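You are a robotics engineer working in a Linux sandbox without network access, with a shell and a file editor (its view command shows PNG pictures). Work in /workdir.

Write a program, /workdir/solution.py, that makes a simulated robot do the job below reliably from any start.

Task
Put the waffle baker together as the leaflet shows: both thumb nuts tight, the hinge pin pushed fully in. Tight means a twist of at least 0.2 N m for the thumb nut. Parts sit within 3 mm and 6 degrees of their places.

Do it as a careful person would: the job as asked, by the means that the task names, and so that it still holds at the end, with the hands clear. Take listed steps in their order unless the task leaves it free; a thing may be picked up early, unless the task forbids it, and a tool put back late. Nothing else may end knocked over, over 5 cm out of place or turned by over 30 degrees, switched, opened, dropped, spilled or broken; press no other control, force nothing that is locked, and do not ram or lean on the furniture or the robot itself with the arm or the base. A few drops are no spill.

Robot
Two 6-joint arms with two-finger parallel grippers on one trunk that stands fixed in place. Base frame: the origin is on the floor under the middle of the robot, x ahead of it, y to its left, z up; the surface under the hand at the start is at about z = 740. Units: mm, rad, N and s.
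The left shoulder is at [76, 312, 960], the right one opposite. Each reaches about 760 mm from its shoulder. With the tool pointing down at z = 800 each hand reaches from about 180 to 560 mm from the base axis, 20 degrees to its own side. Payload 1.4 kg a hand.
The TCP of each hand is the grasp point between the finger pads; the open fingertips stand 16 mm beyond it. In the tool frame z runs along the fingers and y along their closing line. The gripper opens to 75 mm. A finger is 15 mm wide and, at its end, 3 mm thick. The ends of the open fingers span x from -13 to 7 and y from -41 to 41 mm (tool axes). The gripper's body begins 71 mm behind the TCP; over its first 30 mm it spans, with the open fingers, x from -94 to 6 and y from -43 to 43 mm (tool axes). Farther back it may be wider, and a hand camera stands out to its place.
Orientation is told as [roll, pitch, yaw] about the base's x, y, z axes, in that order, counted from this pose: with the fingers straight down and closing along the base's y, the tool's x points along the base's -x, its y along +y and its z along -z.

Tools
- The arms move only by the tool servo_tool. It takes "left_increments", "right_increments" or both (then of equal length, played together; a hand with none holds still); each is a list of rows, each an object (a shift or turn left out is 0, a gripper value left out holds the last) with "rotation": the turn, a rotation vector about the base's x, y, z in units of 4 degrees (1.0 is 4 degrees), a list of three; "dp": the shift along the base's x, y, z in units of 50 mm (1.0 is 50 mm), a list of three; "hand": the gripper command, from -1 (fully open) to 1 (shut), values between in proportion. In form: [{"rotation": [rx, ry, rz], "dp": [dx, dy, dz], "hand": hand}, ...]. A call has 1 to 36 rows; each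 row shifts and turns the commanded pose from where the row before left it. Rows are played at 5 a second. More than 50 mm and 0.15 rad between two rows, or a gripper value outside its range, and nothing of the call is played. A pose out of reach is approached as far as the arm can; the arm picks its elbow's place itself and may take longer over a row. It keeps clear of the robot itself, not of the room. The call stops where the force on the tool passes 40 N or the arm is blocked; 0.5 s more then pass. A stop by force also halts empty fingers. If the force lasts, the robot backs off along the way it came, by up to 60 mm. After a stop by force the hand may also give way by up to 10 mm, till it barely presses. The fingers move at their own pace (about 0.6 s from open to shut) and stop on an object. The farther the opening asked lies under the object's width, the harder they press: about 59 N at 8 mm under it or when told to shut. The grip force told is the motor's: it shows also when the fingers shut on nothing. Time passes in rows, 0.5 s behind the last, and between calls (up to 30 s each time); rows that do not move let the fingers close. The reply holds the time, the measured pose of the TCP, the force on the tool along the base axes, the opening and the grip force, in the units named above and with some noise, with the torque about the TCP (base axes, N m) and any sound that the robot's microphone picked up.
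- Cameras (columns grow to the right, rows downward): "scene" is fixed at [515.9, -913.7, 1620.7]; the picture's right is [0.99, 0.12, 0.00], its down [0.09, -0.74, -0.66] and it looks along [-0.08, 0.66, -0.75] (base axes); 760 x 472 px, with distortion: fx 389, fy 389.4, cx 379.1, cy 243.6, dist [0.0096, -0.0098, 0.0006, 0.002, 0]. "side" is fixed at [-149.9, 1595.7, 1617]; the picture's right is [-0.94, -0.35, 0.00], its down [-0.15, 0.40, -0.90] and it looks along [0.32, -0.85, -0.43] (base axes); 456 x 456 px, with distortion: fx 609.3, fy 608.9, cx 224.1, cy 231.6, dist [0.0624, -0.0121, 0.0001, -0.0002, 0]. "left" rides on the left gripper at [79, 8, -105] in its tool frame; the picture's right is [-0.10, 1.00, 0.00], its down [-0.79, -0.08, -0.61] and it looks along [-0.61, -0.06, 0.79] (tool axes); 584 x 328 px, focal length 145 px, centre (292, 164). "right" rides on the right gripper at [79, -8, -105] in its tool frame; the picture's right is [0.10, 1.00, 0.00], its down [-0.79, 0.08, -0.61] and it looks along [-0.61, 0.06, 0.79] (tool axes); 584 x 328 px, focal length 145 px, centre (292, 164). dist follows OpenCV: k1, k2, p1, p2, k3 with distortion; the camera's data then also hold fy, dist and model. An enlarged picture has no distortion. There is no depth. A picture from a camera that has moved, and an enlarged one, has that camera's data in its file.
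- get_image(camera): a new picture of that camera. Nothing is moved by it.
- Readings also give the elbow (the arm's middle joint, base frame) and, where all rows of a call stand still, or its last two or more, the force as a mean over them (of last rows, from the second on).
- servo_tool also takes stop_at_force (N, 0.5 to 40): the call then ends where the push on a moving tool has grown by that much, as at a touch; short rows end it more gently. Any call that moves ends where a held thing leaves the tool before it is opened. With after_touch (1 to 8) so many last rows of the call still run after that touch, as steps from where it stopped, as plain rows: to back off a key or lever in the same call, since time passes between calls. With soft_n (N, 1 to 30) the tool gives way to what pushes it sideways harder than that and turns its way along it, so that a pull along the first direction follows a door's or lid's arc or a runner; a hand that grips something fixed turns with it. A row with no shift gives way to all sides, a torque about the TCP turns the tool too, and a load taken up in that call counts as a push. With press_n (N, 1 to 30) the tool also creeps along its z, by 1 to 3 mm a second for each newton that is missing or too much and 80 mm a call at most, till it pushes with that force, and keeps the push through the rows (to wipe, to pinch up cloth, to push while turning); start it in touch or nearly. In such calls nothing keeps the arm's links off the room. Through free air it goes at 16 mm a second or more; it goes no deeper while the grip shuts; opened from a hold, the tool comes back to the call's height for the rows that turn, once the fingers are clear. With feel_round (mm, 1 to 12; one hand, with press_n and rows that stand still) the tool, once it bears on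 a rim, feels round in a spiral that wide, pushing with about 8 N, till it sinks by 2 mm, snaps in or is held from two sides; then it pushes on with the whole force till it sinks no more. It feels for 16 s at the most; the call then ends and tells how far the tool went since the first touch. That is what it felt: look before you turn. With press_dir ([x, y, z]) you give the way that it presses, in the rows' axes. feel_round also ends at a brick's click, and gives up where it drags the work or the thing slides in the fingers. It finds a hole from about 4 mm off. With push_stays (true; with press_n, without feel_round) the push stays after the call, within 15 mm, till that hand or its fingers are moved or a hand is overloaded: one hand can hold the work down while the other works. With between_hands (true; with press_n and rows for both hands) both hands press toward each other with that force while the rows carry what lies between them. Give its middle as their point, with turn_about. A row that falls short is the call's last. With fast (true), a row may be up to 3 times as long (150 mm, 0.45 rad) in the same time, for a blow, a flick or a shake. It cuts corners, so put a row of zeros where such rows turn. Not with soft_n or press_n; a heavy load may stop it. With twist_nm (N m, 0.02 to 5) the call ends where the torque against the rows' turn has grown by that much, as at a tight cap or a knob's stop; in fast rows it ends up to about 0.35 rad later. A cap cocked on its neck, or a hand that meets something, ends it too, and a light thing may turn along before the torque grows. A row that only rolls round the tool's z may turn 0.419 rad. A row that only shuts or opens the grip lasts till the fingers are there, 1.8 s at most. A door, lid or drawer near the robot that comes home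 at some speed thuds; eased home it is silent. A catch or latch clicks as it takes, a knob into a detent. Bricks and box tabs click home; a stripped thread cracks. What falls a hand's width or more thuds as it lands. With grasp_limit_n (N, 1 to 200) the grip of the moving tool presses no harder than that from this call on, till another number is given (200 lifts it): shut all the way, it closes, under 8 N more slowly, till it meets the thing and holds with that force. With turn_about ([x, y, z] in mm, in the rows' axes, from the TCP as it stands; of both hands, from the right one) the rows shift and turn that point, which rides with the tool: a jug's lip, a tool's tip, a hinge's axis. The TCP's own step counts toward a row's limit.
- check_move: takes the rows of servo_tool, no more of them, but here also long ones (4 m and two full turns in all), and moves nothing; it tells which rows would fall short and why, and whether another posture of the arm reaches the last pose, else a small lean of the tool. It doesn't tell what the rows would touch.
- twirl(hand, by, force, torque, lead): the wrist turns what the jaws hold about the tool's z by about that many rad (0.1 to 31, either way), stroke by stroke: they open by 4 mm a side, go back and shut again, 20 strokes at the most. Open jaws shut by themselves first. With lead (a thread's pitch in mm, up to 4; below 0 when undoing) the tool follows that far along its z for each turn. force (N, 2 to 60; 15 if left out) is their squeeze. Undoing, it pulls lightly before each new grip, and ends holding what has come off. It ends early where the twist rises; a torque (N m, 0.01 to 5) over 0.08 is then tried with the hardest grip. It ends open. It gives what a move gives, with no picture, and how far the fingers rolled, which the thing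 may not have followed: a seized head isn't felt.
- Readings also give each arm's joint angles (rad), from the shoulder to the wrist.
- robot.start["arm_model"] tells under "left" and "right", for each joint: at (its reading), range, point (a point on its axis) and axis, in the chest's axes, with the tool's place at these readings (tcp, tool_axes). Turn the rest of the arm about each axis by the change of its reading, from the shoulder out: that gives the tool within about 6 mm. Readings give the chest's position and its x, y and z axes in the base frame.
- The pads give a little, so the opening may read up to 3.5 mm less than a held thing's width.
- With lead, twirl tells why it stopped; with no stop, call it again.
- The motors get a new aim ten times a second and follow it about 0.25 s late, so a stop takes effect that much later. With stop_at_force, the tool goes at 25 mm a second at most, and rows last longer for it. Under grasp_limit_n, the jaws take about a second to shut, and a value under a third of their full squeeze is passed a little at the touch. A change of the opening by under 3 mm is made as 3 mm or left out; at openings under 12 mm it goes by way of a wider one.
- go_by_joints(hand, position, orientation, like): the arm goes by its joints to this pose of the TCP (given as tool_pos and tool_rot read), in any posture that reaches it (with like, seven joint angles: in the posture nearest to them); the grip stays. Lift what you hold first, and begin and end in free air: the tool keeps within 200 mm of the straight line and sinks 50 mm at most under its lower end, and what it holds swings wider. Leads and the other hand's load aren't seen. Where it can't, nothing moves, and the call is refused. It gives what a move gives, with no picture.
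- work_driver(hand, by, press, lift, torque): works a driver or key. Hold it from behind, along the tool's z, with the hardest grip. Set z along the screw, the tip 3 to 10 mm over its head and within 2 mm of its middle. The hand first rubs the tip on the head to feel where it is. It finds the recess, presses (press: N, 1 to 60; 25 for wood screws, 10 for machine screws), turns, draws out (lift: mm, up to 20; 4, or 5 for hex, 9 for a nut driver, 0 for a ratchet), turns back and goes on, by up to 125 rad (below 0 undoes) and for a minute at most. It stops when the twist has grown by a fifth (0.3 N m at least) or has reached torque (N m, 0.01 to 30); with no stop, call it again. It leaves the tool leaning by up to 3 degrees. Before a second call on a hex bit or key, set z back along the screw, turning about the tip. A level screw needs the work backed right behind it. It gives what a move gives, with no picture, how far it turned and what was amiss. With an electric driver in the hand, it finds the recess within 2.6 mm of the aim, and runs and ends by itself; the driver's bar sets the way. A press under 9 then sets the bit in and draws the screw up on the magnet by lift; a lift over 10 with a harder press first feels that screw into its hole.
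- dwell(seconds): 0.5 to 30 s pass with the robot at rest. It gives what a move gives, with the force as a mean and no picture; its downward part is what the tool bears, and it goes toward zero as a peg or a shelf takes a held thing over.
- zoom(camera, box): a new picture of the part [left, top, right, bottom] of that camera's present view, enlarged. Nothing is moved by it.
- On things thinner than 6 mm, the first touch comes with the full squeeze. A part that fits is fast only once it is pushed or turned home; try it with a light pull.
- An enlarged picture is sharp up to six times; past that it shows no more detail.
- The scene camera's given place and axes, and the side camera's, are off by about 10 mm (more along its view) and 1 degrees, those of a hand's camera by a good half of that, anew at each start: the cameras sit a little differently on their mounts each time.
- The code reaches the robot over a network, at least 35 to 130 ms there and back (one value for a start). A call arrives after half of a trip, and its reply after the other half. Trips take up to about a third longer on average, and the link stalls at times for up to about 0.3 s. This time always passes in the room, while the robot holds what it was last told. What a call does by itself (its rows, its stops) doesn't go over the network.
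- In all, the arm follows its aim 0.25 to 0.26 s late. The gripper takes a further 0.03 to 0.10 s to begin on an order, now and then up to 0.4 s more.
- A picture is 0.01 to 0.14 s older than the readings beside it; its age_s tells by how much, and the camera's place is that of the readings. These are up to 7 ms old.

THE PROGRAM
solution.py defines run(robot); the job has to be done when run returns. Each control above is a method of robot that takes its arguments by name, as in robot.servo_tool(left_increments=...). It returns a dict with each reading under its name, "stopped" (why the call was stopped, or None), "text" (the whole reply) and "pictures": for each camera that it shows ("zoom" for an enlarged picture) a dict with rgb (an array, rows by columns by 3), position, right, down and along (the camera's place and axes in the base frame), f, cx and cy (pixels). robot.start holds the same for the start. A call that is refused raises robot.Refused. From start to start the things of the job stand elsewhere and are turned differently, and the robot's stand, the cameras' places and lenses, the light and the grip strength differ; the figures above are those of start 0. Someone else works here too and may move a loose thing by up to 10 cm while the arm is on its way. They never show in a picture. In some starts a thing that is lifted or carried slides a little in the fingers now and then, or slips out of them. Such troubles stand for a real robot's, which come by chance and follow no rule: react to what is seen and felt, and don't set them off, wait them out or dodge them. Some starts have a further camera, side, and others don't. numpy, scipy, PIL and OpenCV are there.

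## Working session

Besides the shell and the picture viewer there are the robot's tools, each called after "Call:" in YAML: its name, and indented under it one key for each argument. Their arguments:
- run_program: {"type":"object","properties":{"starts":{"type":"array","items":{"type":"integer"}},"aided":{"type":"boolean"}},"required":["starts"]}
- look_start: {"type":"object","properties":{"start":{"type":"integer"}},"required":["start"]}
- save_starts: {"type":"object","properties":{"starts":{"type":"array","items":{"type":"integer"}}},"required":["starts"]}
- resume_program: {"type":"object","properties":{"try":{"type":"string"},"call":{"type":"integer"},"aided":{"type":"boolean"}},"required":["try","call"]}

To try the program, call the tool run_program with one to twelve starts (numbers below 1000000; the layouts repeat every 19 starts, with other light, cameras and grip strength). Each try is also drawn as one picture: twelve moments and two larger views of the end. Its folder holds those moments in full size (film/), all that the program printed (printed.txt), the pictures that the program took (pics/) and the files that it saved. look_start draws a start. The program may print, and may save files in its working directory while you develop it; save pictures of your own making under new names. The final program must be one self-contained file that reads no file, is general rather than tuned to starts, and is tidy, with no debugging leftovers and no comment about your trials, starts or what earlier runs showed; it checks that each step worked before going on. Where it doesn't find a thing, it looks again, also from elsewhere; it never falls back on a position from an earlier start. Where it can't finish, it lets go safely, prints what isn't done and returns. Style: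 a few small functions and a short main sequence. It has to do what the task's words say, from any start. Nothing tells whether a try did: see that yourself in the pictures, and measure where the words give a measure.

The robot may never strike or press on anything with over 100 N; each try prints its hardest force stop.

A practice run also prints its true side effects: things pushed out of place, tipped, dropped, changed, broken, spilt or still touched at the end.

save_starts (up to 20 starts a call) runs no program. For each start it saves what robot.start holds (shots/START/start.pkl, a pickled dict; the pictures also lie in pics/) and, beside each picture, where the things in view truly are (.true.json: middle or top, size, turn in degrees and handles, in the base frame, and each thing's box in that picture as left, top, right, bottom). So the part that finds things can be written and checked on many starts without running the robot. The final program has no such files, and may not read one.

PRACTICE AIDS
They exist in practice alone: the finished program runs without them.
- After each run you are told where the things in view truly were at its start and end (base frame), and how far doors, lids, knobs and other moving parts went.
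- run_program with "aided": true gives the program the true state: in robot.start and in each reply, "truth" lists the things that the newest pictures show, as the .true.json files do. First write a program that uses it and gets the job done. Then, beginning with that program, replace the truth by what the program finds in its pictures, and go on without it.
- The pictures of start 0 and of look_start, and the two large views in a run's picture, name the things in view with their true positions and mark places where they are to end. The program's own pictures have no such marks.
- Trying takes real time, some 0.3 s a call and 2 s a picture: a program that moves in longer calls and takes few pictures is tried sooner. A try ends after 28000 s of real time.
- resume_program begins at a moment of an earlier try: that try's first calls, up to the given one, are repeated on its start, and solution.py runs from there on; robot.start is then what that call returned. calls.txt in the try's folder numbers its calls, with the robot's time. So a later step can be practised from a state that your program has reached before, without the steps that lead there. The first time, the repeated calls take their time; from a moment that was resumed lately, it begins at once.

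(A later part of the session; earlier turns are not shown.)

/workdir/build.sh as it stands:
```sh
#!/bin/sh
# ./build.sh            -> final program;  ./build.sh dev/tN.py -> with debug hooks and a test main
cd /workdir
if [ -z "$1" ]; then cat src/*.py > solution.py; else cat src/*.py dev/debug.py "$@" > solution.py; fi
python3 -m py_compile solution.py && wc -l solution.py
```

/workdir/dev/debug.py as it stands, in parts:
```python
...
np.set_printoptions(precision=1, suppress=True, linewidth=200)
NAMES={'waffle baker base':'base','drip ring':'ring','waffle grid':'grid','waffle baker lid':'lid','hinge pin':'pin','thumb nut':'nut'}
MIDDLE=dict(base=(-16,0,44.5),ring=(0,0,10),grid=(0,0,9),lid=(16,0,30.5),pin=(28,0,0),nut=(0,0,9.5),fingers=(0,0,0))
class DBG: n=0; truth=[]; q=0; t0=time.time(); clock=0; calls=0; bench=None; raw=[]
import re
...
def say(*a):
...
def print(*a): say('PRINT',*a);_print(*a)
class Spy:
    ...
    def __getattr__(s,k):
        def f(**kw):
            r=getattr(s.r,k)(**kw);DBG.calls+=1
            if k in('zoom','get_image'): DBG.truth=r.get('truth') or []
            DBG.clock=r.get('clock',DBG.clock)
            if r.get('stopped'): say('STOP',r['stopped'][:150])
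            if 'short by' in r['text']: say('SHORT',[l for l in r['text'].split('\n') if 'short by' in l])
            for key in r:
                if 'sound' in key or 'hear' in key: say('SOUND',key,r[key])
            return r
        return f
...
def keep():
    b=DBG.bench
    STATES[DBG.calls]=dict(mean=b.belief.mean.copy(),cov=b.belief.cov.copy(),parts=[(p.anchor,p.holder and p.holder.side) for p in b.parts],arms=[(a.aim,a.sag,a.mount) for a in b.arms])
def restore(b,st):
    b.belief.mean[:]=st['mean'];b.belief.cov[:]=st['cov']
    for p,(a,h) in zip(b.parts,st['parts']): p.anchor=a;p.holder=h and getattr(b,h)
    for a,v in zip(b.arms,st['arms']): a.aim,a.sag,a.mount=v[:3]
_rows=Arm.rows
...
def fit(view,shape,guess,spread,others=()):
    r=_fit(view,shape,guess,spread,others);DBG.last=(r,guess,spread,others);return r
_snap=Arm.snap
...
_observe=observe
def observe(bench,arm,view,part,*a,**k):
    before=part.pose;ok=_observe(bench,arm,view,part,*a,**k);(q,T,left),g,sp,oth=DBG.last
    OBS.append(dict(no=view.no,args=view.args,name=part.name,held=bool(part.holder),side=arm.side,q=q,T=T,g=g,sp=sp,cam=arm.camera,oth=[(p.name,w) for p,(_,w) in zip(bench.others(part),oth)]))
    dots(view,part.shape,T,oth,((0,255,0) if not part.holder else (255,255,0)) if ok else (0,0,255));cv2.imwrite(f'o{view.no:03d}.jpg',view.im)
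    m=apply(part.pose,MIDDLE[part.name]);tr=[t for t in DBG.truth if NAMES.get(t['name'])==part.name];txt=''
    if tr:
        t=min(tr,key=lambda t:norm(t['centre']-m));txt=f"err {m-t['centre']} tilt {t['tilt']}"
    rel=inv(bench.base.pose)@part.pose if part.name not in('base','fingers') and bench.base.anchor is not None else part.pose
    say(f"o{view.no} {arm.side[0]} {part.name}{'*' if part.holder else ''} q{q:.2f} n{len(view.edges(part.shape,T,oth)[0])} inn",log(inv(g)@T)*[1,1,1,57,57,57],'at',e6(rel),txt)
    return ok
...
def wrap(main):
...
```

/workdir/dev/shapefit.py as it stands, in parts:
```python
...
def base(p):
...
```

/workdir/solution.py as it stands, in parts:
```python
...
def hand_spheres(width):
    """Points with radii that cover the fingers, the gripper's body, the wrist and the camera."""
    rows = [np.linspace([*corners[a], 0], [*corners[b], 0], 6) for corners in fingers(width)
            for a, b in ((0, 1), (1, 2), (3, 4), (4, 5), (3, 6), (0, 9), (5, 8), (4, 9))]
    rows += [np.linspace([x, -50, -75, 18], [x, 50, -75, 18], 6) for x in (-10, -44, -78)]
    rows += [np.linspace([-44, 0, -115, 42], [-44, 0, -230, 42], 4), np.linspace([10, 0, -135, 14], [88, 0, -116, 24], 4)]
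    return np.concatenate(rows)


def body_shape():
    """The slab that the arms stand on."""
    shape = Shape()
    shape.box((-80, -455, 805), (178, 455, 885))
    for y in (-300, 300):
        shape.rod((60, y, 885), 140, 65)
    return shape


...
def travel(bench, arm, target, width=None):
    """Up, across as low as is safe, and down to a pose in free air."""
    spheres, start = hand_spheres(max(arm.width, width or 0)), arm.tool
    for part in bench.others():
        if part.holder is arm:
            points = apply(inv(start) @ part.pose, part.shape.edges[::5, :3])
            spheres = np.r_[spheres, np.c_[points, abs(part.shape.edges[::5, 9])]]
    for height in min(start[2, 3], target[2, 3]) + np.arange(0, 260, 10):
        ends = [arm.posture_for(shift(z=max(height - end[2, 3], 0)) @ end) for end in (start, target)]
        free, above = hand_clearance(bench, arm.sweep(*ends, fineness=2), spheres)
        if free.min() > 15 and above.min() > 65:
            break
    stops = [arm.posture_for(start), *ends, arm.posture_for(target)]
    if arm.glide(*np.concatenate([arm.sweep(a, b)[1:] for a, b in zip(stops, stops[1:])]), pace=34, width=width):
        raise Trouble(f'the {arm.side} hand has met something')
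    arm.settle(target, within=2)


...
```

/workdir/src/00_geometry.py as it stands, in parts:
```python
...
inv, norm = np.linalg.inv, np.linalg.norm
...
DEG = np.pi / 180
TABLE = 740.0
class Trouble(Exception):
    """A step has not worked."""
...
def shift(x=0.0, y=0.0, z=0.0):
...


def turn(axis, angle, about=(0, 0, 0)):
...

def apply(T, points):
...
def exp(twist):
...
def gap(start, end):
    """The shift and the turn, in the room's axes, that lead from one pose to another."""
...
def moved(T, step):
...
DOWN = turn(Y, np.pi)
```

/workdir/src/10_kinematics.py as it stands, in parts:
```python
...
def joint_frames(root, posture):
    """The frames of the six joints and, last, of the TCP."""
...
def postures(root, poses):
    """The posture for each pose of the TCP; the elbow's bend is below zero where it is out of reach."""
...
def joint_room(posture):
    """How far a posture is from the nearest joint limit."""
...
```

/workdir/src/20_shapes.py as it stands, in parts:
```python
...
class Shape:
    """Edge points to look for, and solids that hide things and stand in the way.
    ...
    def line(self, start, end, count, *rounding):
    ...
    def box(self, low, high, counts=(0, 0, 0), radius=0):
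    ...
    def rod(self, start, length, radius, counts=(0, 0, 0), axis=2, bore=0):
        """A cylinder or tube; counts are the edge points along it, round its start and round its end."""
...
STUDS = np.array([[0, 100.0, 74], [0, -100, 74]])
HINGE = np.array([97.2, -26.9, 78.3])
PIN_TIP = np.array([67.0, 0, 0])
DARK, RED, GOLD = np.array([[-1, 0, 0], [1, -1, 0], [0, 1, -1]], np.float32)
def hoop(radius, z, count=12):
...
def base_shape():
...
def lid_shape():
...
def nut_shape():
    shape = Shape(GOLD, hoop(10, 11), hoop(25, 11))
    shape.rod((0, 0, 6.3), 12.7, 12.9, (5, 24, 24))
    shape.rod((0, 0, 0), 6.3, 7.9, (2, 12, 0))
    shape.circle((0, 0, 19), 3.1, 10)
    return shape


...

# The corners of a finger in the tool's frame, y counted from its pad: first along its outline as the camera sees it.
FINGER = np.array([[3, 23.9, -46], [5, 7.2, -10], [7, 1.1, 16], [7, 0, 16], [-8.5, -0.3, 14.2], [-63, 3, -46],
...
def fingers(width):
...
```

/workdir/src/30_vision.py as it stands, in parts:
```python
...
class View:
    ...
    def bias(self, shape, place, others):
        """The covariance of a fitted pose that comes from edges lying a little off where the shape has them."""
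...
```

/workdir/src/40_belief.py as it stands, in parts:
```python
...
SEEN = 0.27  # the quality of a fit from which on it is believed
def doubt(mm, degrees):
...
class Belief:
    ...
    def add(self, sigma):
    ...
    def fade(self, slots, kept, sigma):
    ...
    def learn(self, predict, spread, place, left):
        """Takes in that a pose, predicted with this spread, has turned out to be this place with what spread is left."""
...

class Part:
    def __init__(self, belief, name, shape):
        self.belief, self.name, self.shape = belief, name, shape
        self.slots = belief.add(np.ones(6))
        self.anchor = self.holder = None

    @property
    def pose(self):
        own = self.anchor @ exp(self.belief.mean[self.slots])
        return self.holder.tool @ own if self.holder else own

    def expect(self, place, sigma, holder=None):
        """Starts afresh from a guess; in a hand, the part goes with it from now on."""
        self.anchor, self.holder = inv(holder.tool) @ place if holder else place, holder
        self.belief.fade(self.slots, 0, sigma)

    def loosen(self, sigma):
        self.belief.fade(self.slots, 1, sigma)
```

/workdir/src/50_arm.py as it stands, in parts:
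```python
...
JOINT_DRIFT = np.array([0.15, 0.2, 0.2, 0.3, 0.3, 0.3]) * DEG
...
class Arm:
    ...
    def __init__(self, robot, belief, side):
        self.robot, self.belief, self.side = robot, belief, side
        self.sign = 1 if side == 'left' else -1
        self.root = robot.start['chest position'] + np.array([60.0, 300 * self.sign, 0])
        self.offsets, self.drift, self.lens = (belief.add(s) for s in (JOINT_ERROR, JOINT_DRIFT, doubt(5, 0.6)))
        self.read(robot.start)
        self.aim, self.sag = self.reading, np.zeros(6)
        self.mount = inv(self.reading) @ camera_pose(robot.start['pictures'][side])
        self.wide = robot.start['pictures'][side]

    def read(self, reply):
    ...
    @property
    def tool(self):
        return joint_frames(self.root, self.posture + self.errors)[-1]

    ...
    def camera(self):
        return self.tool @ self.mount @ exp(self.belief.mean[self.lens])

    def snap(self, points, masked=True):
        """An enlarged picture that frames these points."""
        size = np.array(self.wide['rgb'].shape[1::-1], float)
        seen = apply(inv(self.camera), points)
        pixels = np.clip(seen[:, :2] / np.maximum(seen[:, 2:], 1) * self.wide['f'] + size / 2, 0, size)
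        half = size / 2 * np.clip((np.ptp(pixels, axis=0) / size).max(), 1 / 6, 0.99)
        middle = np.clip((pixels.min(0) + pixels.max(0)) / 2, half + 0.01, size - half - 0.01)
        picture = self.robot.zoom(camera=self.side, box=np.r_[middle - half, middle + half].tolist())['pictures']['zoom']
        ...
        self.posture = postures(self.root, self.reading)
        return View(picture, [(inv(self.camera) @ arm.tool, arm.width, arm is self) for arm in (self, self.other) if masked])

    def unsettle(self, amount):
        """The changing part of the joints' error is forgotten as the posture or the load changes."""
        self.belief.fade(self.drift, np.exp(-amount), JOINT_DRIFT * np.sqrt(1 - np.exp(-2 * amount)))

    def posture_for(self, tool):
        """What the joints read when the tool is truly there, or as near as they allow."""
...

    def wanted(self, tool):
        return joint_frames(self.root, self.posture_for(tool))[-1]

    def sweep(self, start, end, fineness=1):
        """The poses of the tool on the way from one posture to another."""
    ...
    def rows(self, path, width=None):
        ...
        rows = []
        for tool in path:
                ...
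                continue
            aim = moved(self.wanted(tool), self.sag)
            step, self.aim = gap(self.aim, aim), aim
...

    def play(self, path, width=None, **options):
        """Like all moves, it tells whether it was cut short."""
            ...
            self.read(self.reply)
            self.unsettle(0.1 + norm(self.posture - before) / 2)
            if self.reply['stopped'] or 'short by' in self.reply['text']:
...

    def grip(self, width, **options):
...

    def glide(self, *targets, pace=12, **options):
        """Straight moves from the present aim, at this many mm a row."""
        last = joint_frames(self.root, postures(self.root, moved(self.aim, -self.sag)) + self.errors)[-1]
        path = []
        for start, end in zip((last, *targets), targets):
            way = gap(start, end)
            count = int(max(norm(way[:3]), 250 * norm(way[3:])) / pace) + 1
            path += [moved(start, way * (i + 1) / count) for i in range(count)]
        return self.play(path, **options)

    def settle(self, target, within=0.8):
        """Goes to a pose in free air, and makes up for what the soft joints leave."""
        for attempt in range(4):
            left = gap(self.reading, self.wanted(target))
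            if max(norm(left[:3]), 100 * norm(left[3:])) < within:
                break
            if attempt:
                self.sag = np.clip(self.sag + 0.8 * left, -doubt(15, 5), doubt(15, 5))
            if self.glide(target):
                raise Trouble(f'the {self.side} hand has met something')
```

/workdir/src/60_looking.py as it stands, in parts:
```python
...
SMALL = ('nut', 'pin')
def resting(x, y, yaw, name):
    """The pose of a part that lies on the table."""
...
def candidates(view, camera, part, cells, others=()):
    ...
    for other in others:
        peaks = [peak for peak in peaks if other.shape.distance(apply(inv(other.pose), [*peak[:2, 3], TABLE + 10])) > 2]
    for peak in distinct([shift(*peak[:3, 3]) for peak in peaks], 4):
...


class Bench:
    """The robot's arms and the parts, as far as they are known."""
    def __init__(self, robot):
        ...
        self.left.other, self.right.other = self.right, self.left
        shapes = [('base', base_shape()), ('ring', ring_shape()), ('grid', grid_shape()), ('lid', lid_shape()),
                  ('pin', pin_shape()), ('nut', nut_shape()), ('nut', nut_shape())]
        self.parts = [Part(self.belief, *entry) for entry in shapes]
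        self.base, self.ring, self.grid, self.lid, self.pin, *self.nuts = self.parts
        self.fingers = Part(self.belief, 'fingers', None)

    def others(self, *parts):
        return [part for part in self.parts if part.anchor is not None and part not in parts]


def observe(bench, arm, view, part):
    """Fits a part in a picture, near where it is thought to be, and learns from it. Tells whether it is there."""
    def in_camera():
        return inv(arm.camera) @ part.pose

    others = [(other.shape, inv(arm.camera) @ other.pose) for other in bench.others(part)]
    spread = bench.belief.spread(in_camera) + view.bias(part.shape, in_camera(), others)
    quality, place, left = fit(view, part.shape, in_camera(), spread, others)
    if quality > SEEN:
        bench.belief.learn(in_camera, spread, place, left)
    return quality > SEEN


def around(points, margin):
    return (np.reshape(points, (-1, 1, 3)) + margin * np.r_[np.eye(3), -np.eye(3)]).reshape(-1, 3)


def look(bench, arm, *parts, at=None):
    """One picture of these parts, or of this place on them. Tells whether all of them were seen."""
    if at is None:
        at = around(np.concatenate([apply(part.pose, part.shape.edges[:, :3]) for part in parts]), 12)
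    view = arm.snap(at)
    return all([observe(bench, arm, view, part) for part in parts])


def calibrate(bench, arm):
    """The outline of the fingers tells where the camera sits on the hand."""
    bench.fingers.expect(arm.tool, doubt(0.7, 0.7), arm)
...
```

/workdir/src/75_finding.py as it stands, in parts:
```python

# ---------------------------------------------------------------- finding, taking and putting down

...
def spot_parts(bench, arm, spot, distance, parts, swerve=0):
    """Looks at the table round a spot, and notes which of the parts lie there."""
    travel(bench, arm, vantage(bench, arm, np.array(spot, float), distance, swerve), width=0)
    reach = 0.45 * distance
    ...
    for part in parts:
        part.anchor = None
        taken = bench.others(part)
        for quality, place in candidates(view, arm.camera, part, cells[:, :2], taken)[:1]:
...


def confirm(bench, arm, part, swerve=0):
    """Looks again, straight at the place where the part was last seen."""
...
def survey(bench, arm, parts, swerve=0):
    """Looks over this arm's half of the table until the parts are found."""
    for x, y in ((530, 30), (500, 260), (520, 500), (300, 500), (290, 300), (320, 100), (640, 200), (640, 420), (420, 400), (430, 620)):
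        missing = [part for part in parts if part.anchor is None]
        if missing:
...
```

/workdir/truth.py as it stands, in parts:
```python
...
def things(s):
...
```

View /workdir/v/a.png

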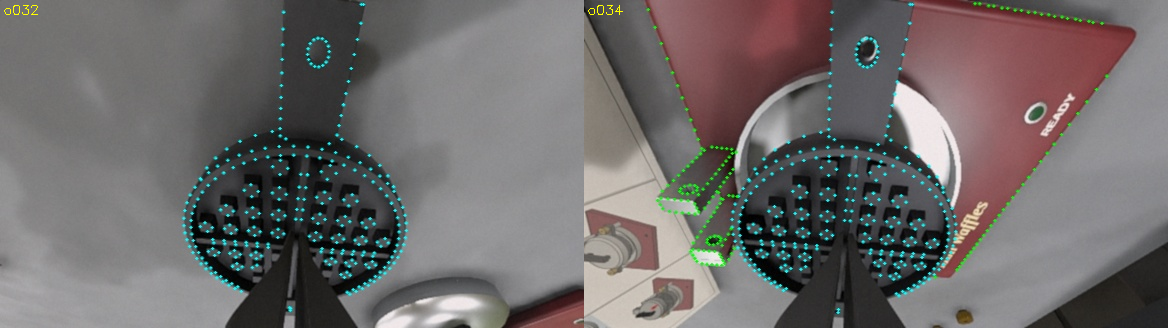

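```bash
cd /workdir && cp -r src /tmp/src_ctx3a && python3 - <<'E'
import re
def sub(f,a,b):
    s=open(f).read();assert a in s,(f,a);open(f,'w').write(s.replace(a,b))
# shapes
sub('src/20_shapes.py','''# The corners of a finger''','''def board_shape():
    """The white board that the small parts lie on or near."""
    shape = Shape(-DARK, hoop(35, 8), hoop(100, 0))
    shape.box((-75, -50, 0), (75, 50, 8), (24, 16, 0), 1)
    return shape


# The corners of a finger''')
sub('src/20_shapes.py',"12.7, 12.9, (5, 24, 24))\n    shape.rod((0, 0, 0), 6.3, 7.9, (2, 12, 0))","12.7, 13.1, (7, 30, 30))\n    shape.rod((0, 0, 0), 6.3, 8, (3, 16, 0))")
# belief
s=open('src/40_belief.py').read()
s=s[:s.index('class Part:')]+'''class Part:
    """A thing on the table, or one that goes with its holder: an arm, or the baker's base once it is mounted."""

    def __init__(self, belief, name, shape):
        self.belief, self.name, self.shape = belief, name, shape
        self.slots = belief.add(np.ones(6))
        self.anchor = self.holder = None

    @property
    def known(self):
        return self.anchor is not None

    @property
    def held(self):
        return isinstance(self.holder, Arm)

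    @property
    def pose(self):
        own = self.anchor @ exp(self.belief.mean[self.slots])
        return self.holder.pose @ own if self.holder else own

    def expect(self, place, sigma, holder=None):
        """Starts afresh from a guess."""
        self.anchor, self.holder = inv(holder.pose) @ place if holder else place, holder
        self.belief.fade(self.slots, 0, sigma)

    def loosen(self, sigma):
        self.belief.fade(self.slots, 1, sigma)
'''
open('src/40_belief.py','w').write(s)
# arm
s=open('src/50_arm.py').read()
s=s.replace("self.aim, self.sag = self.reading, np.zeros(6)","self.aim, self.other = self.reading, None")
s=s.replace("aim = moved(self.wanted(tool), self.sag)","aim = joint_frames(self.root, self.posture_for(tool))[-1]")
s=s.replace('''    def wanted(self, tool):
        return joint_frames(self.root, self.posture_for(tool))[-1]

''','')
s=s.replace("def tool(self):","def pose(self):").replace("self.tool","self.pose").replace("arm.tool","arm.pose")
s=s.replace('''    @property
    def camera(self):''','''    @property
    def commanded(self):
        return joint_frames(self.root, postures(self.root, self.aim) + self.errors)[-1]

    @property
    def camera(self):''')
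s=s.replace('''        """The changing part of the joints' error is forgotten as the posture or the load changes."""
        self.belief.fade(self.drift, np.exp(-amount), JOINT_DRIFT * np.sqrt(1 - np.exp(-2 * amount)))''','''        """The changing part of the joints' error is forgotten as the posture changes, and any move adds backlash."""
        self.belief.fade(self.drift, np.exp(-amount), JOINT_DRIFT * np.sqrt(1.15 - np.exp(-2 * amount)))''')
s=s.replace("self.unsettle(0.1 + norm","self.unsettle(norm")
s=s[:s.index("    def glide(self")]+'''    def glide(self, *targets, pace=12, **options):
        """Straight moves from the present aim, at this many mm a row."""
        path = []
        for start, end in zip((self.commanded, *targets), targets):
            way = gap(start, end)
            count = int(max(norm(way[:3]), 250 * norm(way[3:])) / pace) + 1
            path += [moved(start, way * (i + 1) / count) for i in range(count)]
        return self.play(path, **options)

    def nudge(self, step, **options):
        return self.glide(moved(self.commanded, step), **options)

    def rise(self, height):
        return self.glide(shift(z=height) @ self.commanded)

    def settle(self, target, within=0.8):
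        """Goes to a pose in free air, and makes up for what the soft joints leave."""
        for gain in (1, 0.7, 0.7):
            left = gap(self.pose, target)
            if max(norm(left[:3]), 100 * norm(left[3:])) > within and self.nudge(gain * left):
                raise Trouble(f'the {self.side} hand was stopped')
'''
open('src/50_arm.py','w').write(s)
# looking
s=open('src/60_looking.py').read()
s=s.replace("TABLE + 10])) > 2]","TABLE + 12])) > 2]").replace("arm.tool","arm.pose")
s=s.replace("[('base', base_shape()), ('ring'","[('base', base_shape()), ('board', board_shape()), ('ring'").replace(" ('lid', lid_shape()),\n                  ('pin'","\n                  ('lid', lid_shape()), ('pin'").replace("self.base, self.ring,","self.base, self.board, self.ring,")
s=s.replace('''if part.anchor is not None and part not in parts]
''','''if part.known and part not in parts]

    def baker(self, *but):
        """The base and what is mounted on it."""
        return [part for part in self.others(*but) if self.base in (part, part.holder)]
''')
a=s.index("def observe(");b=s.index("def around(")
s=s[:a]+'''def observe(bench, arm, view, part):
    """Fits a part in a picture, near where it is thought to be, and learns from it. Tells whether it is there."""
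    def in_camera():
        return inv(arm.camera) @ part.pose

    others = [(other.shape, inv(arm.camera) @ other.pose) for other in bench.others(part)]
    spread = bench.belief.spread(in_camera) + view.bias(part.shape, in_camera(), others)
    quality, place, left = fit(view, part.shape, in_camera(), spread, others)
    if part in bench.others(bench.base) and part.holder in (arm, None):
        slid = doubt(5, 10) if part.held else doubt((8, 8, 1), (1, 1, 6))
        wider = fit(view, part.shape, in_camera(), spread + np.diag(slid ** 2), others)
        if wider[0] > max(quality, SEEN) + 0.05:
            part.loosen(slid)
            spread, (quality, place, left) = spread + np.diag(slid ** 2), wider
    if quality > SEEN:
        bench.belief.learn(in_camera, spread, place, left)
    return quality > SEEN


'''+s[b:]
a=s.index("def look(");b=s.index("def calibrate(")
s=s[:a]+'''def look(bench, arm, *parts, at=None):
    """One picture of these parts, or of these points. Gives the parts that were seen."""
    if at is None:
        at = around(np.concatenate([apply(part.pose, part.shape.edges[:, :3]) for part in parts]), 12)
    view = arm.snap(at)
    parts = sorted(parts, key=lambda part: (part.held, -len(view.edges(part.shape, inv(arm.camera) @ part.pose)[0])))
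    return [part for part in parts if observe(bench, arm, view, part)]


'''+s[b:]
open('src/60_looking.py','w').write(s)
s=open('src/75_finding.py').read()
s=s.replace("part.anchor is not None","part.known").replace("if part.anchor is None","if not part.known").replace("finding, taking and putting down","finding the parts")
s=s.replace("    travel(bench, arm, vantage(bench, arm, np.array","    park(bench, arm.other)\n    travel(bench, arm, vantage(bench, arm, np.array")
s=s.replace("        part.anchor = None\n        taken","        part.anchor = part.holder = None\n        taken")
s+='''

def find(bench, part):
    """Finds a part anew: first round its last place, then all over the table, and then from other sides."""
    arms = sorted(bench.arms, key=lambda arm: norm(arm.root - part.pose[:3, 3]) if part.known else 0)
    if part.known and confirm(bench, arms[0], part):
        return
    for swerve, arm in itertools.product((0, -30), arms):
        survey(bench, arm, [part], swerve)
    if not part.known:
        raise Trouble(f'the {part.name} is nowhere to be seen')
'''
open('src/75_finding.py','w').write(s)
E
cat > src/70_planning.py <<'E'


# ---------------------------------------------------------------- moving through free air

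def hand_spheres(width):
    """Points with radii that cover the fingers, the gripper's body, the wrist and the camera."""
    rows = [np.linspace([*corners[a], 0], [*corners[b], 0], 6) for corners in fingers(width)
            for a, b in ((0, 1), (1, 2), (3, 4), (4, 5), (3, 6), (0, 9), (5, 8), (4, 9))]
    rows += [np.linspace([x, -50, -75, 18], [x, 50, -75, 18], 6) for x in (-10, -44, -78)]
    rows += [np.linspace([-44, 0, -115, 42], [-44, 0, -230, 42], 4), np.linspace([10, 0, -135, 14], [88, 0, -116, 24], 4)]
    return np.concatenate(rows)


def part_spheres(part, place=np.eye(4)):
    edges = part.shape.edges[::len(part.shape.edges) // 80 + 1]
    return np.c_[apply(place, edges[:, :3]), abs(edges[:, 9])]


def body_shape():
    """The slab that the arms stand on."""
    shape = Shape()
    shape.box((-80, -455, 805), (178, 455, 885))
    for y in (-300, 300):
        shape.rod((60, y, 885), 140, 65)
    return shape


def clearance(bench, places, spheres, skip=None):
    """For each pose of the spheres, how far they stay from things, and how far above the table."""
    points = spheres[:, :3] @ np.swapaxes(places[..., :3, :3], -1, -2) + places[..., None, :3, 3]
    free = body_shape().distance(points)
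    for part in bench.others(skip):
        if not part.held:
            own = apply(inv(part.pose), points)
            near = (abs(own) < abs(part.shape.edges[:, :3]).max(0) + 60).all(-1)
            free[near] = np.minimum(free[near], part.shape.distance(own[near]))
    if bench.base.known:
        x, y, z = np.moveaxis(apply(inv(bench.base.pose), points), -1, 0)
        from_leaflet = np.max([0.94 * (136 - x) + 0.34 * z, abs(y) - 245, z - 275], 0)
        free = np.minimum(free, from_leaflet)
    return (free - spheres[:, 3]).min(-1), (points[..., 2] - spheres[:, 3]).min(-1) - TABLE


def travel(bench, arm, target, width=None):
    """Up, across as low as is safe, and down to a pose in free air."""
    start, load = arm.pose, [part for part in bench.others() if part.holder is arm]
    spheres = np.concatenate([hand_spheres(max(arm.width, width or 0)), *(part_spheres(p, inv(start) @ p.pose) for p in load)])
    lowest = 15 if load and load[0].name in SMALL else 65
    for height in min(start[2, 3], target[2, 3]) + np.arange(0, 260, 10):
        ends = [arm.posture_for(shift(z=max(height - end[2, 3], 0)) @ end) for end in (start, target)]
        free, above = clearance(bench, arm.sweep(*ends, fineness=2), spheres)
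        if free.min() > 15 and above.min() > lowest:
            break
    stops = [arm.posture_for(start), *ends, arm.posture_for(target)]
    if arm.glide(*np.concatenate([arm.sweep(a, b)[1:] for a, b in zip(stops, stops[1:])]), pace=34, width=width):
        raise Trouble(f'the {arm.side} hand was stopped on its way')


def park(bench, arm):
    home = shift(300, 430 * arm.sign, 1000) @ turn(Z, 0.5 * arm.sign) @ turn(Y, -0.2) @ DOWN
    if norm(gap(arm.pose, home)[:3]) > 40:
        travel(bench, arm, home)


def vantage(bench, arm, spot, distance, swerve=0, lean=0):
    """A pose from which the camera sees the spot beside the fingers, leaning as nearly as asked as there is room for."""
    facing = np.arctan2(*(spot - arm.root)[1::-1]) + swerve * DEG
    tools = np.array([shift(*spot) @ turn(Z, facing) @ turn(Y, -degrees * DEG) @ DOWN @ shift(0.2 * far - 79, 0, 105 - far)
                      for far in (distance, distance + 60) for degrees in sorted(range(-30, 70, 5), key=lambda d: abs(d - lean))])
    hand = hand_spheres(40)
    own = apply(inv(arm.other.pose), [apply(tool, hand[:, :3]) for tool in tools])
    apart = (norm(own[:, :, None] - hand[:, :3], axis=-1) - hand[:, 3] - hand[:, 3:]).min((1, 2))
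    ease = np.min([joint_room(postures(arm.root, tools)) / 0.2, clearance(bench, tools, hand)[0] / 25, apart / 70], 0)
    return tools[np.minimum(ease, 1).argmax()]
E
cat > src/80_routes.py <<'E'


# ---------------------------------------------------------------- choosing grasps and places

PAD = np.array([(x, 0, z) for x in range(-60, 8) for z in range(-20, 17) if z < 23.5 + 1.1 * x and z < 15.3 + 0.11 * x]
               + [(-13, 0, 16)])


def pinch(lean, depth):
    """The tool, closing along y and leaning toward x, with the origin between its pads and its tips this far below."""
    tool = turn(Y, -lean * DEG) @ DOWN
    pad = apply(tool, PAD)
    level = pad[:, 2].min() + depth
    return shift(-pad[abs(pad[:, 2] - level) < 1.5, 0].mean(), 0, -level) @ tool


def spins(step, axis=Z):
    return np.array([turn(axis, degrees * DEG) for degrees in range(0, 360, step)])


class Grasps:
    """Ways to hold a part: poses of the tool in its frame, how thick it is there, and how wide to open."""

    def __init__(self, places, leans, depth, thickness, opening):
        pinches = [pinch(lean, depth) for lean in leans]
        self.tools = np.array([place @ tool for place in places for tool in pinches])
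        self.costs = np.tile((np.subtract(leans, 10) / 60) ** 2, len(places))
        self.thickness, self.opening = thickness, opening


class Seat:
    """Where a part belongs on the base, and how it gets there.

    It comes in along `way`, is guided over the last `depth` mm, and must have its `marks` in line within `play` by then.
    """

    def __init__(self, goals, way, depth, marks, play, wiggle=0):
        self.goals, self.way, self.depth, self.marks, self.play, self.wiggle = goals, way, depth, marks, play, wiggle

    def before(self, distance):
        return shift(*-distance * self.way)


GRASPS = {
    'ring': [Grasps([spin @ shift(0, 85.5, 13) @ flip for spin in spins(15) for flip in spins(180)], range(0, 41, 10), 8.5, 3, 20)],
    'grid': [Grasps([spin @ shift(x, 0, 13) for spin in spins(90) for x in (-19, 14)], range(0, 41, 10), 3, 3.4, 7.5)],
    'lid': [Grasps(shift(6, 0, 54) @ spins(180), range(-10, 41, 5), 10, 18.5, 40)],
    'nut': [Grasps(spins(15) @ shift(z=13), range(-40, 51, 5), 8, 26, 42)],
    'pin': [Grasps(shift(-1) @ spins(180), range(-40, 51, 10), 6.5, 17, 29),
            Grasps(shift(26) @ spins(180), range(-10, 41, 10), 4.5, 7, 16)],
}
RING_SEAT = Seat(shift(z=22) @ spins(15), -Z, 28, hoop(87, 0, 4), 2)
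GRID_SEAT = Seat(shift(z=50) @ spins(180), -Z, 24, STUDS * [1, 1, 0], 0.9)
NUT_SEATS = [Seat(shift(0, y, 66) @ spins(15), -Z, 8, np.zeros((1, 3)), 0.6, wiggle=20 * DEG) for y in STUDS[:, 1]]
LID_SEAT = Seat(shift(z=63) @ spins(360), -Z, 21, np.r_[hoop(75, 0, 4), [[100, 0, 15]]], 1)
PIN_SEAT = Seat(shift(*HINGE - 11 * Y) @ turn(Z, np.pi / 2) @ spins(5, X), Y, 56, np.array([0 * X, PIN_TIP]), 1)


def strain(bench, arm, tools, part, width):
    """A cost for each pose of the tool: it grows near the joints' limits and near things, and is infinite beyond."""
    room = joint_room(postures(arm.root, tools) - arm.errors)
    cost = np.interp(room, [0.03, 0.12, 0.3, 1], [2, 0.6, 0.1, 0], left=np.inf)
    free, above = clearance(bench, tools[cost < np.inf], hand_spheres(width), part)
    cost[cost < np.inf] += np.interp(np.minimum(free, 12 + 20 * above), [-4, 1, 4, 12], [6, 2, 0.3, 0], left=np.inf)
    return cost


def free_places(bench, part):
    """Poses on the table where the part can be put down for a new grasp, and a cost for each."""
    step = 50 if part.name in SMALL else 70
    spots = [part.pose[:2, 3], *itertools.product(range(270, 560, step), range(-420, 421, step))]
    yaws = np.arange(0, 360, 360 if part.name in ('nut', 'ring') else 30) * DEG
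    places = np.array([resting(*spot, yaw, part.name) for spot in spots for yaw in yaws])
    cost = np.interp(clearance(bench, places, part_spheres(part), part)[0], [12, 50], [0.3, 0], left=np.inf)
    cost += sum(norm(places[:, :3, 3] - end.pose[:3, 3], axis=1) for end in (part, bench.base)) / 3000
    return places[cost < np.inf], cost[cost < np.inf]


class Route:
    """The cheapest way to bring a part to its seat, with up to two stops on the table to change hands or grasp."""

    def __init__(self, bench, part, seat):
        self.bench, self.part, self.seat = bench, part, seat
        self.stops, stop_costs = free_places(bench, part)
        holds = list(itertools.product(bench.arms, GRASPS[part.name]))
        here, at_stops, at_seat = (np.hstack(costs) for costs in zip(*(
            (self.lying(arm, grasps.tools, grasps, part.pose[None])[0], self.lying(arm, grasps.tools, grasps, self.stops),
             self.seating(arm, grasps.tools, grasps).min(0)) for arm, grasps in holds)))
        holding = np.hstack([0.7 + grasps.costs for _, grasps in holds])
        onward = holding + at_seat
        for _ in range(2):
            self.after_stops = stop_costs + (at_stops + onward).min(1)
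            onward = holding + np.minimum(at_seat, (at_stops + self.after_stops[:, None]).min(0))
        if (here + onward).min() == np.inf:
            raise Trouble(f'the {part.name} is out of reach')
        choices = [(arm, grasps, tool) for arm, grasps in holds for tool in grasps.tools]
        self.arm, self.grasps, self.grasp = choices[(here + onward).argmin()]

    def lying(self, arm, tools, grasps, places):
        tools = places[:, None] @ tools
        can_lift = joint_room(postures(arm.root, shift(z=50) @ tools) - arm.errors) > 0.03
        return np.where(can_lift, strain(self.bench, arm, tools, self.part, grasps.opening), np.inf)

    def seating(self, arm, tools, grasps):
        seat = self.seat
        places = [seat.before(seat.depth + 15) @ seat.goals, *(seat.goals @ turn(Z, a) for a in {seat.wiggle, -seat.wiggle})]
        return strain(self.bench, arm, (self.bench.base.pose @ places)[:, :, None] @ tools, self.part, grasps.thickness + 4).max(0)

    def next_place(self):
        """For the part as it now lies in the hand: (goal on the base, None) or (None, stop on the table)."""
        hold = (inv(self.part.pose) @ self.arm.pose)[None]
        goals = self.seating(self.arm, hold, self.grasps)[:, 0]
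        stops = self.lying(self.arm, hold, self.grasps, self.stops)[:, 0] + np.minimum(self.after_stops, 99)
        return (self.seat.goals[goals.argmin()] if goals.min() < stops.min() else None), self.stops[stops.argmin()]
E
cat > src/85_handling.py <<'E'


# ---------------------------------------------------------------- handling the parts

def tool_for(part, place):
    """Where the hand must be for the part that it holds to be at this place."""
    return place @ inv(part.pose) @ part.holder.pose


def gripped(arm, grasps):
    return max(grasps.thickness - 4, 0.8) < arm.width < grasps.thickness + 3


def take(bench, arm, part, grasps, grasp):
    park(bench, arm.other)
    travel(bench, arm, shift(z=45) @ part.pose @ grasp, grasps.opening)
    for height in (24, 20):
        if not look(bench, arm, part):
            raise Trouble(f'the {part.name} is not where it was')
        arm.settle(shift(z=height) @ part.pose @ grasp)
    arm.nudge(gap(arm.pose, part.pose @ grasp), pace=5, stop_at_force=20)
    arm.grip(0)
    if not gripped(arm, grasps):
        arm.grip(grasps.opening)
        arm.rise(40)
        raise Trouble(f'the fingers have missed the {part.name}')
    part.expect(part.pose, doubt(2, 3), arm)
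    arm.rise(25)
    check_hold(bench, arm, part)


def check_hold(bench, arm, part):
    if arm.width < 0.8 or not look(bench, arm, part):
        raise Trouble(f'the {part.name} has slipped')


def release(arm, part, width, holder=None):
    """Takes the load off the fingers, opens them and draws them back."""
    arm.play([arm.pose, width])
    part.expect(part.pose, doubt(2, 2), holder)
    arm.glide(shift(z=25) @ arm.commanded @ shift(z=-5), shift(z=45) @ arm.commanded @ shift(z=-15))


def put_down(bench, arm, part, place, opening):
    travel(bench, arm, tool_for(part, shift(z=25) @ place))
    look(bench, arm, part)
    arm.settle(tool_for(part, shift(z=10) @ place), within=1.5)
    arm.nudge(gap(arm.pose, tool_for(part, shift(z=-3) @ place)), pace=4, stop_at_force=20)
    release(arm, part, opening)
    look(bench, arm, part)


def misfit(bench, part, seat, goal):
    """How far the part has yet to go along its way in, and how far its marks are out of line."""
    errors = apply(inv(bench.base.pose) @ part.pose, seat.marks) - apply(goal, seat.marks)
    return -(errors @ seat.way).mean(), norm(np.cross(errors, seat.way), axis=1).max()


def post_observer(bench, arm, part, seat):
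    """Brings the free hand's camera to the seat, and takes stock of the baker with both cameras."""
    spot = apply(bench.base.pose @ seat.goals[0], seat.marks).mean(0)
    travel(bench, arm.other, vantage(bench, arm.other, spot, 290, lean=55 if part.name == 'nut' else 35), width=0)
    for mounted in bench.baker(part):
        mounted.loosen(doubt((0.7, 0.7, 0.1), (0.05, 0.05, 0.4)))
    if not any([look(bench, eye, *bench.baker(part)) for eye in (arm, arm.other)]):
        raise Trouble('the base is not where it was')


def watch(bench, arm, part, seat):
    """Sees from two sides how the part stands to the baker."""
    part.loosen(doubt(0.4, 0.4))
    seen = [look(bench, eye, *bench.baker(part), part, at=around(apply(part.pose, seat.marks), 30)) for eye in (arm, arm.other)]
    if part not in seen[0] + seen[1]:
        raise Trouble(f'the {part.name} is not to be seen at its seat')


def insert(bench, arm, part, seat, goal):
    """Steers the part into its seat by sight, step by step, and backs off where it catches."""
    travel(bench, arm, tool_for(part, bench.base.pose @ seat.before(seat.depth + 15) @ goal))
    check_hold(bench, arm, part)
    post_observer(bench, arm, part, seat)
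    for count in range(40):
        watch(bench, arm, part, seat)
        distance, miss = misfit(bench, part, seat, goal)
        way = bench.base.pose[:3, :3] @ seat.way
        pressed = gap(arm.pose, arm.commanded)[:3] @ way
        say('INS', count, 'd', distance, 'miss', miss, 'pressed', pressed, arm.force)
        inside = distance < seat.depth - 1.2
        if distance < 0.5 or distance < 1.5 and pressed > 2:
            return
        if pressed > (7 if part.name != 'pin' else 25):
            wanted = seat.depth + 3
        elif inside:
            wanted = max(distance - seat.depth / 3, -2)
            goal = goal @ turn(Z, seat.wiggle * (-1) ** count)
        else:
            wanted = seat.depth + 2 + min(miss, 8) if miss > seat.play else min(distance - 2.5, seat.depth + 3)
        step = gap(arm.pose, tool_for(part, bench.base.pose @ seat.before(distance) @ goal))
        arm.nudge(0.7 * step + np.r_[(distance - wanted) * way, 0, 0, 0], pace=20 if inside and seat.wiggle else 4)
    raise Trouble(f'the {part.name} does not go in')


def mount(bench, part, seat):
    for _ in range(4):
        route = Route(bench, part, seat)
        arm, grasps = route.arm, route.grasps
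        say('ROUTE', part.name, arm.side, e6(route.grasp @ DOWN))
        take(bench, arm, part, grasps, route.grasp)
        say('HELD', arm.width, e6(inv(part.pose) @ arm.pose @ inv(route.grasp)))
        goal, stop = route.next_place()
        if goal is None:
            say('STAGE', e6(stop))
            put_down(bench, arm, part, stop, grasps.opening)
            continue
        insert(bench, arm, part, seat, goal)
        release(arm, part, min(grasps.opening, grasps.thickness + 10), bench.base)
        watch(bench, arm, part, seat)
        distance, miss = misfit(bench, part, seat, goal)
        say('MOUNTED', part.name, distance, miss)
        return
E
cat > src/88_screwing.py <<'E'


# ---------------------------------------------------------------- tightening a nut

PITCH, NUT_DOWN = 1.0, 60.2


def nut_height(bench, nut):
    return (inv(bench.base.pose) @ nut.pose)[2, 3]


def widest_stroke(bench, nut, seat):
    """The arm that can turn the nut farthest at one go, and its poses through that turn with the nut right down."""
    centre, found = bench.base.pose @ shift(*seat.goals[0][:2, 3], NUT_DOWN + 13), []
    for arm, lean in itertools.product(bench.arms, range(0, 51, 5)):
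        tools = np.array([centre @ turn(Z, degrees * DEG) @ pinch(lean, 8) for degrees in range(168, -170, -7)])
        good = strain(bench, arm, np.array([tools, shift(z=8) @ tools]), nut, 38).max(0) < 0.8
        for ok, run in itertools.groupby(range(len(tools)), good.__getitem__):
            run = list(run)
            spare = max(len(run) - 20, 0) // 2
            found.append((ok * (min(len(run), 20) - lean / 12), arm, tools[run[spare:len(run) - spare]]))
    merit, arm, tools = max(found, key=lambda entry: entry[0])
    if merit <= 0:
        raise Trouble('there is no room to turn the nut')
    return arm, tools


def tighten(bench, nut, seat):
    """Turns the nut down, stroke by stroke, until it stands against a twist well over the one asked for."""
    arm, tools = widest_stroke(bench, nut, seat)
    say('STROKE', arm.side, len(tools), e6(tools[0] @ DOWN))
    park(bench, arm.other)
    travel(bench, arm, shift(z=30) @ tools[len(tools) // 2], width=38)
    look(bench, arm, *bench.baker())
    arm.glide(shift(z=nut_height(bench, nut) - NUT_DOWN) @ tools[len(tools) // 2], pace=6)
    advance, height, stops = PITCH * 7 * (len(tools) - 1) / 360, nut_height(bench, nut) - NUT_DOWN, 0
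    for count in range(int(9 / advance) + 4):
        stroke = list(shift(z=max(height - advance / 2, 0)) @ tools)
        now = np.argmin([norm(gap(arm.pose, tool)[3:]) for tool in stroke])
        if arm.play([38, *stroke[now::-1], 0]) or not gripped(arm, GRASPS['nut'][0]):
            raise Trouble('the fingers have missed the nut')
        stopped = arm.play(stroke[1:], twist_nm=0.5 if stops == 2 else 0.3)
        say('TURN', count, height, stopped, gap(stroke[0], arm.pose)[5] / DEG, arm.width, arm.torque * 100)
        if stops == 2:
            break
        stops = stops + 1 if stopped and 'torque' in (arm.reply['stopped'] or '') else 0
        height -= advance
        if stopped or count % 3 == 2:
            nut.loosen(doubt((0.1, 0.1, 1), 0.1))
            look(bench, arm, *bench.baker(), at=around(nut.pose[:3, 3], 30))
            height = nut_height(bench, nut) - NUT_DOWN
    release(arm, nut, 38, bench.base)
    if stops < 2 or height > 1.2:
        raise Trouble('the nut is not tight')
E
cat > dev/t8.py <<'E'

def main(robot):
    b=Bench(robot)
    for arm in b.arms: park(b,arm);calibrate(b,arm)
    survey(b,b.right,[b.base,b.lid,b.grid])
    survey(b,b.left,[b.ring,b.board,*b.nuts,b.pin])
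    say('FOUND',[p.name for p in b.parts if p.known])
    mount(b,b.ring,RING_SEAT);mount(b,b.grid,GRID_SEAT)
    for nut,seat in zip(sorted(b.nuts,key=lambda n:-n.pose[1,3]),NUT_SEATS): mount(b,nut,seat);tighten(b,nut,seat)
    mount(b,b.lid,LID_SEAT);mount(b,b.pin,PIN_SEAT)
    for arm in b.arms: park(b,arm)
run=wrap(main)
E
python3 - <<'E'
s=open('/workdir/dev/debug.py').read()
s=s.replace("p.holder and p.holder.side)","p.holder and (p.holder.side if p.held else 'base'))").replace("(a.aim,a.sag,a.mount) for","(a.aim,a.mount) for").replace("a.aim,a.sag,a.mount=v[:3]","a.aim,a.mount=v")
s=s.replace("'thumb nut':'nut'}","'thumb nut':'nut','small parts board':'board'}").replace("fingers=(0,0,0))","fingers=(0,0,0),board=(0,0,8))")
s=s.replace("DBG.last=(r,guess,spread,others);return r","DBG.fits=DBG.fits[-1:]+[(r,guess,spread,others)];return r").replace("class DBG: n=0;","class DBG: fits=[]; n=0;")
s=s.replace("before=part.pose;ok=_observe(bench,arm,view,part,*a,**k);(q,T,left),g,sp,oth=DBG.last","DBG.fits=[];ok=_observe(bench,arm,view,part,*a,**k);wide=len(DBG.fits)>1 and DBG.fits[1][0][0]>max(DBG.fits[0][0][0],SEEN)+.05;(q,T,left),g,sp,oth=DBG.fits[int(wide)]")
s=s.replace("{'*' if part.holder else ''} q","{'*' if part.held else ''}{' WIDE' if wide else ''} q").replace("if not part.holder else (255","if not part.held else (255")
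s=s.replace("            for key in r:\n                if 'sound' in key or 'hear' in key: say('SOUND',key,r[key])\n","            if k=='servo_tool':\n                for l in r['text'].split('\\n'):\n                    if l and not l.startswith(('left','right','chest','clock','stopped')): say('TEXT',l,[k for k in r if not k.startswith(('left','right','chest'))])\n")
open('/workdir/dev/debug.py','w').write(s)
E
./build.sh dev/t8.py
cat > dev/plan.py <<'E'
# offline route planning on the true layouts
exec(open('/workdir/dev/load.py').read())
np.set_printoptions(precision=0)
def e6(T): return np.r_[T[:3,3],Rotation.from_matrix(T[:3,:3]).as_euler('xyz',degrees=True)].round().astype(int).tolist()
NAMES={'waffle baker base':'base','drip ring':'ring','waffle grid':'grid','waffle baker lid':'lid','hinge pin':'pin','thumb nut':'nut','small parts board':'board'}
MID=dict(base=(-16,0,44.5),ring=(0,0,10),grid=(0,0,9),lid=(16,0,30.5),pin=(28,0,0),nut=(0,0,9.5),board=(0,0,8))
YAW=dict(base=90,grid=90,lid=90,pin=180)
def setup(l):
    class R: start=pickle.load(open(f'/workdir/shots/{l}/start.pkl','rb'))
    b=Bench(R)
    for t in things(l):
        n=NAMES.get(t['name'])
        if n:
            p=[p for p in b.parts if p.name==n and not p.known][0]
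            p.expect(shift(*t['centre'])@turn(Z,(t['yaw']+YAW.get(n,0))*DEG)@turn(Y,5*DEG*(n=='pin'))@shift(*-np.array(MID[n])),doubt(1,1))
    return b
def lean(T): return int(round(np.arccos(-T[2,2])/DEG*np.sign(T[2,0]*-1 or 1)))
if __name__=='__main__':
  for l in map(int,sys.argv[1:]) if sys.argv[1:] else range(19):
    b=setup(l);out=[];t0=time.time();nuts=sorted(b.nuts,key=lambda n:-n.pose[1,3])
    for p,seat in zip([b.ring,b.grid,*nuts,b.lid,b.pin],[RING_SEAT,GRID_SEAT,*NUT_SEATS,LID_SEAT,PIN_SEAT]):
        s=p.name+':'
        for k in range(4):
            try: r=Route(b,p,seat)
            except Trouble as e: s+='FAIL';p.expect(b.base.pose@seat.goals[0],doubt(1,1),b.base);break
            a=r.arm;a.posture=postures(a.root,p.pose@r.grasp);c=r.lying(a,r.grasp[None],r.grasps,p.pose[None])[0,0]
            goal,stop=r.next_place();s+=f"{a.side[0].upper()}{lean(r.grasp)}{'s' if r.grasps.thickness==7 else ''}({c:.1f})"
            if goal is None: p.expect(stop,doubt(1,1));s+=f'>{e6(stop)[0]},{e6(stop)[1]}>'
            else:
                s+=f'({r.seating(a,r.grasp[None],r.grasps).min():.1f})';p.expect(b.base.pose@goal,doubt(1,1),b.base);break
        if p.name=='nut': a,T=widest_stroke(b,p,seat);s+=f'[{a.side[0]}{lean(T[0])} {7*len(T)-7}]'
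        out.append(s)
    print(l,' '.join(out),f'{time.time()-t0:.0f}s',flush=True)
E
grep -n "def truepose" -A5 dev/search9.py; timeout 550 python3 dev/plan.py 0 1 2
```

```text
1287 solution.py
4:def truepose(t):
5-    n=names[t['name']];W=shift(*t['centre'])@turn(Z,t['yaw']*DEG)
6-    return {'base':W@turn(Z,np.pi/2)@shift(16,0,-44.5),'ring':W@shift(z=-10),'grid':W@turn(Z,np.pi/2)@shift(z=-9),'lid':W@turn(Z,np.pi/2)@shift(-16,0,-30.5),'nut':W@shift(z=-9.5),'pin':W@turn(Z,np.pi)@turn(Y,5*DEG)@shift(-28)}[n]
7-if __name__=='__main__':
8-  B=Belief();parts={n:Part(B,n,globals()[n+'_shape']()) for n in names.values()}
9-  tm={n:0 for n in parts};TR={n:[] for n in parts};FA={n:[] for n in parts};cnt=0
0 ring:L20(0.0)(0.3) grid:R20(0.1)(0.2) nut:L20(0.3)(0.1)[l25 140] nut:R20(0.0)(0.1)[r5 133] lid:R30(0.1)(0.1) pin:L10(0.0)>320,30>R20(0.0)(0.9) 14s
1 ring:L10(0.0)(0.3) grid:R20(0.0)>340,-70>L30(0.0)(0.2) nut:L20(0.0)(0.1)[l15 133] nut:L40(0.3)(0.1)[r50 105] lid:R15(0.1)>340,-140>L35(0.0)(0.1) pin:FAIL 12s
2 ring:L20(0.0)(0.2) grid:R40(0.0)(0.1) nut:L-35(0.3)>270,180>L15(0.1)(0.1)[l0 140] nut:L30(0.0)(0.1)[r25 133] lid:R40(0.0)(0.6) pin:L10(0.3)>320,230>R40(0.1)(1.8) 20s
```

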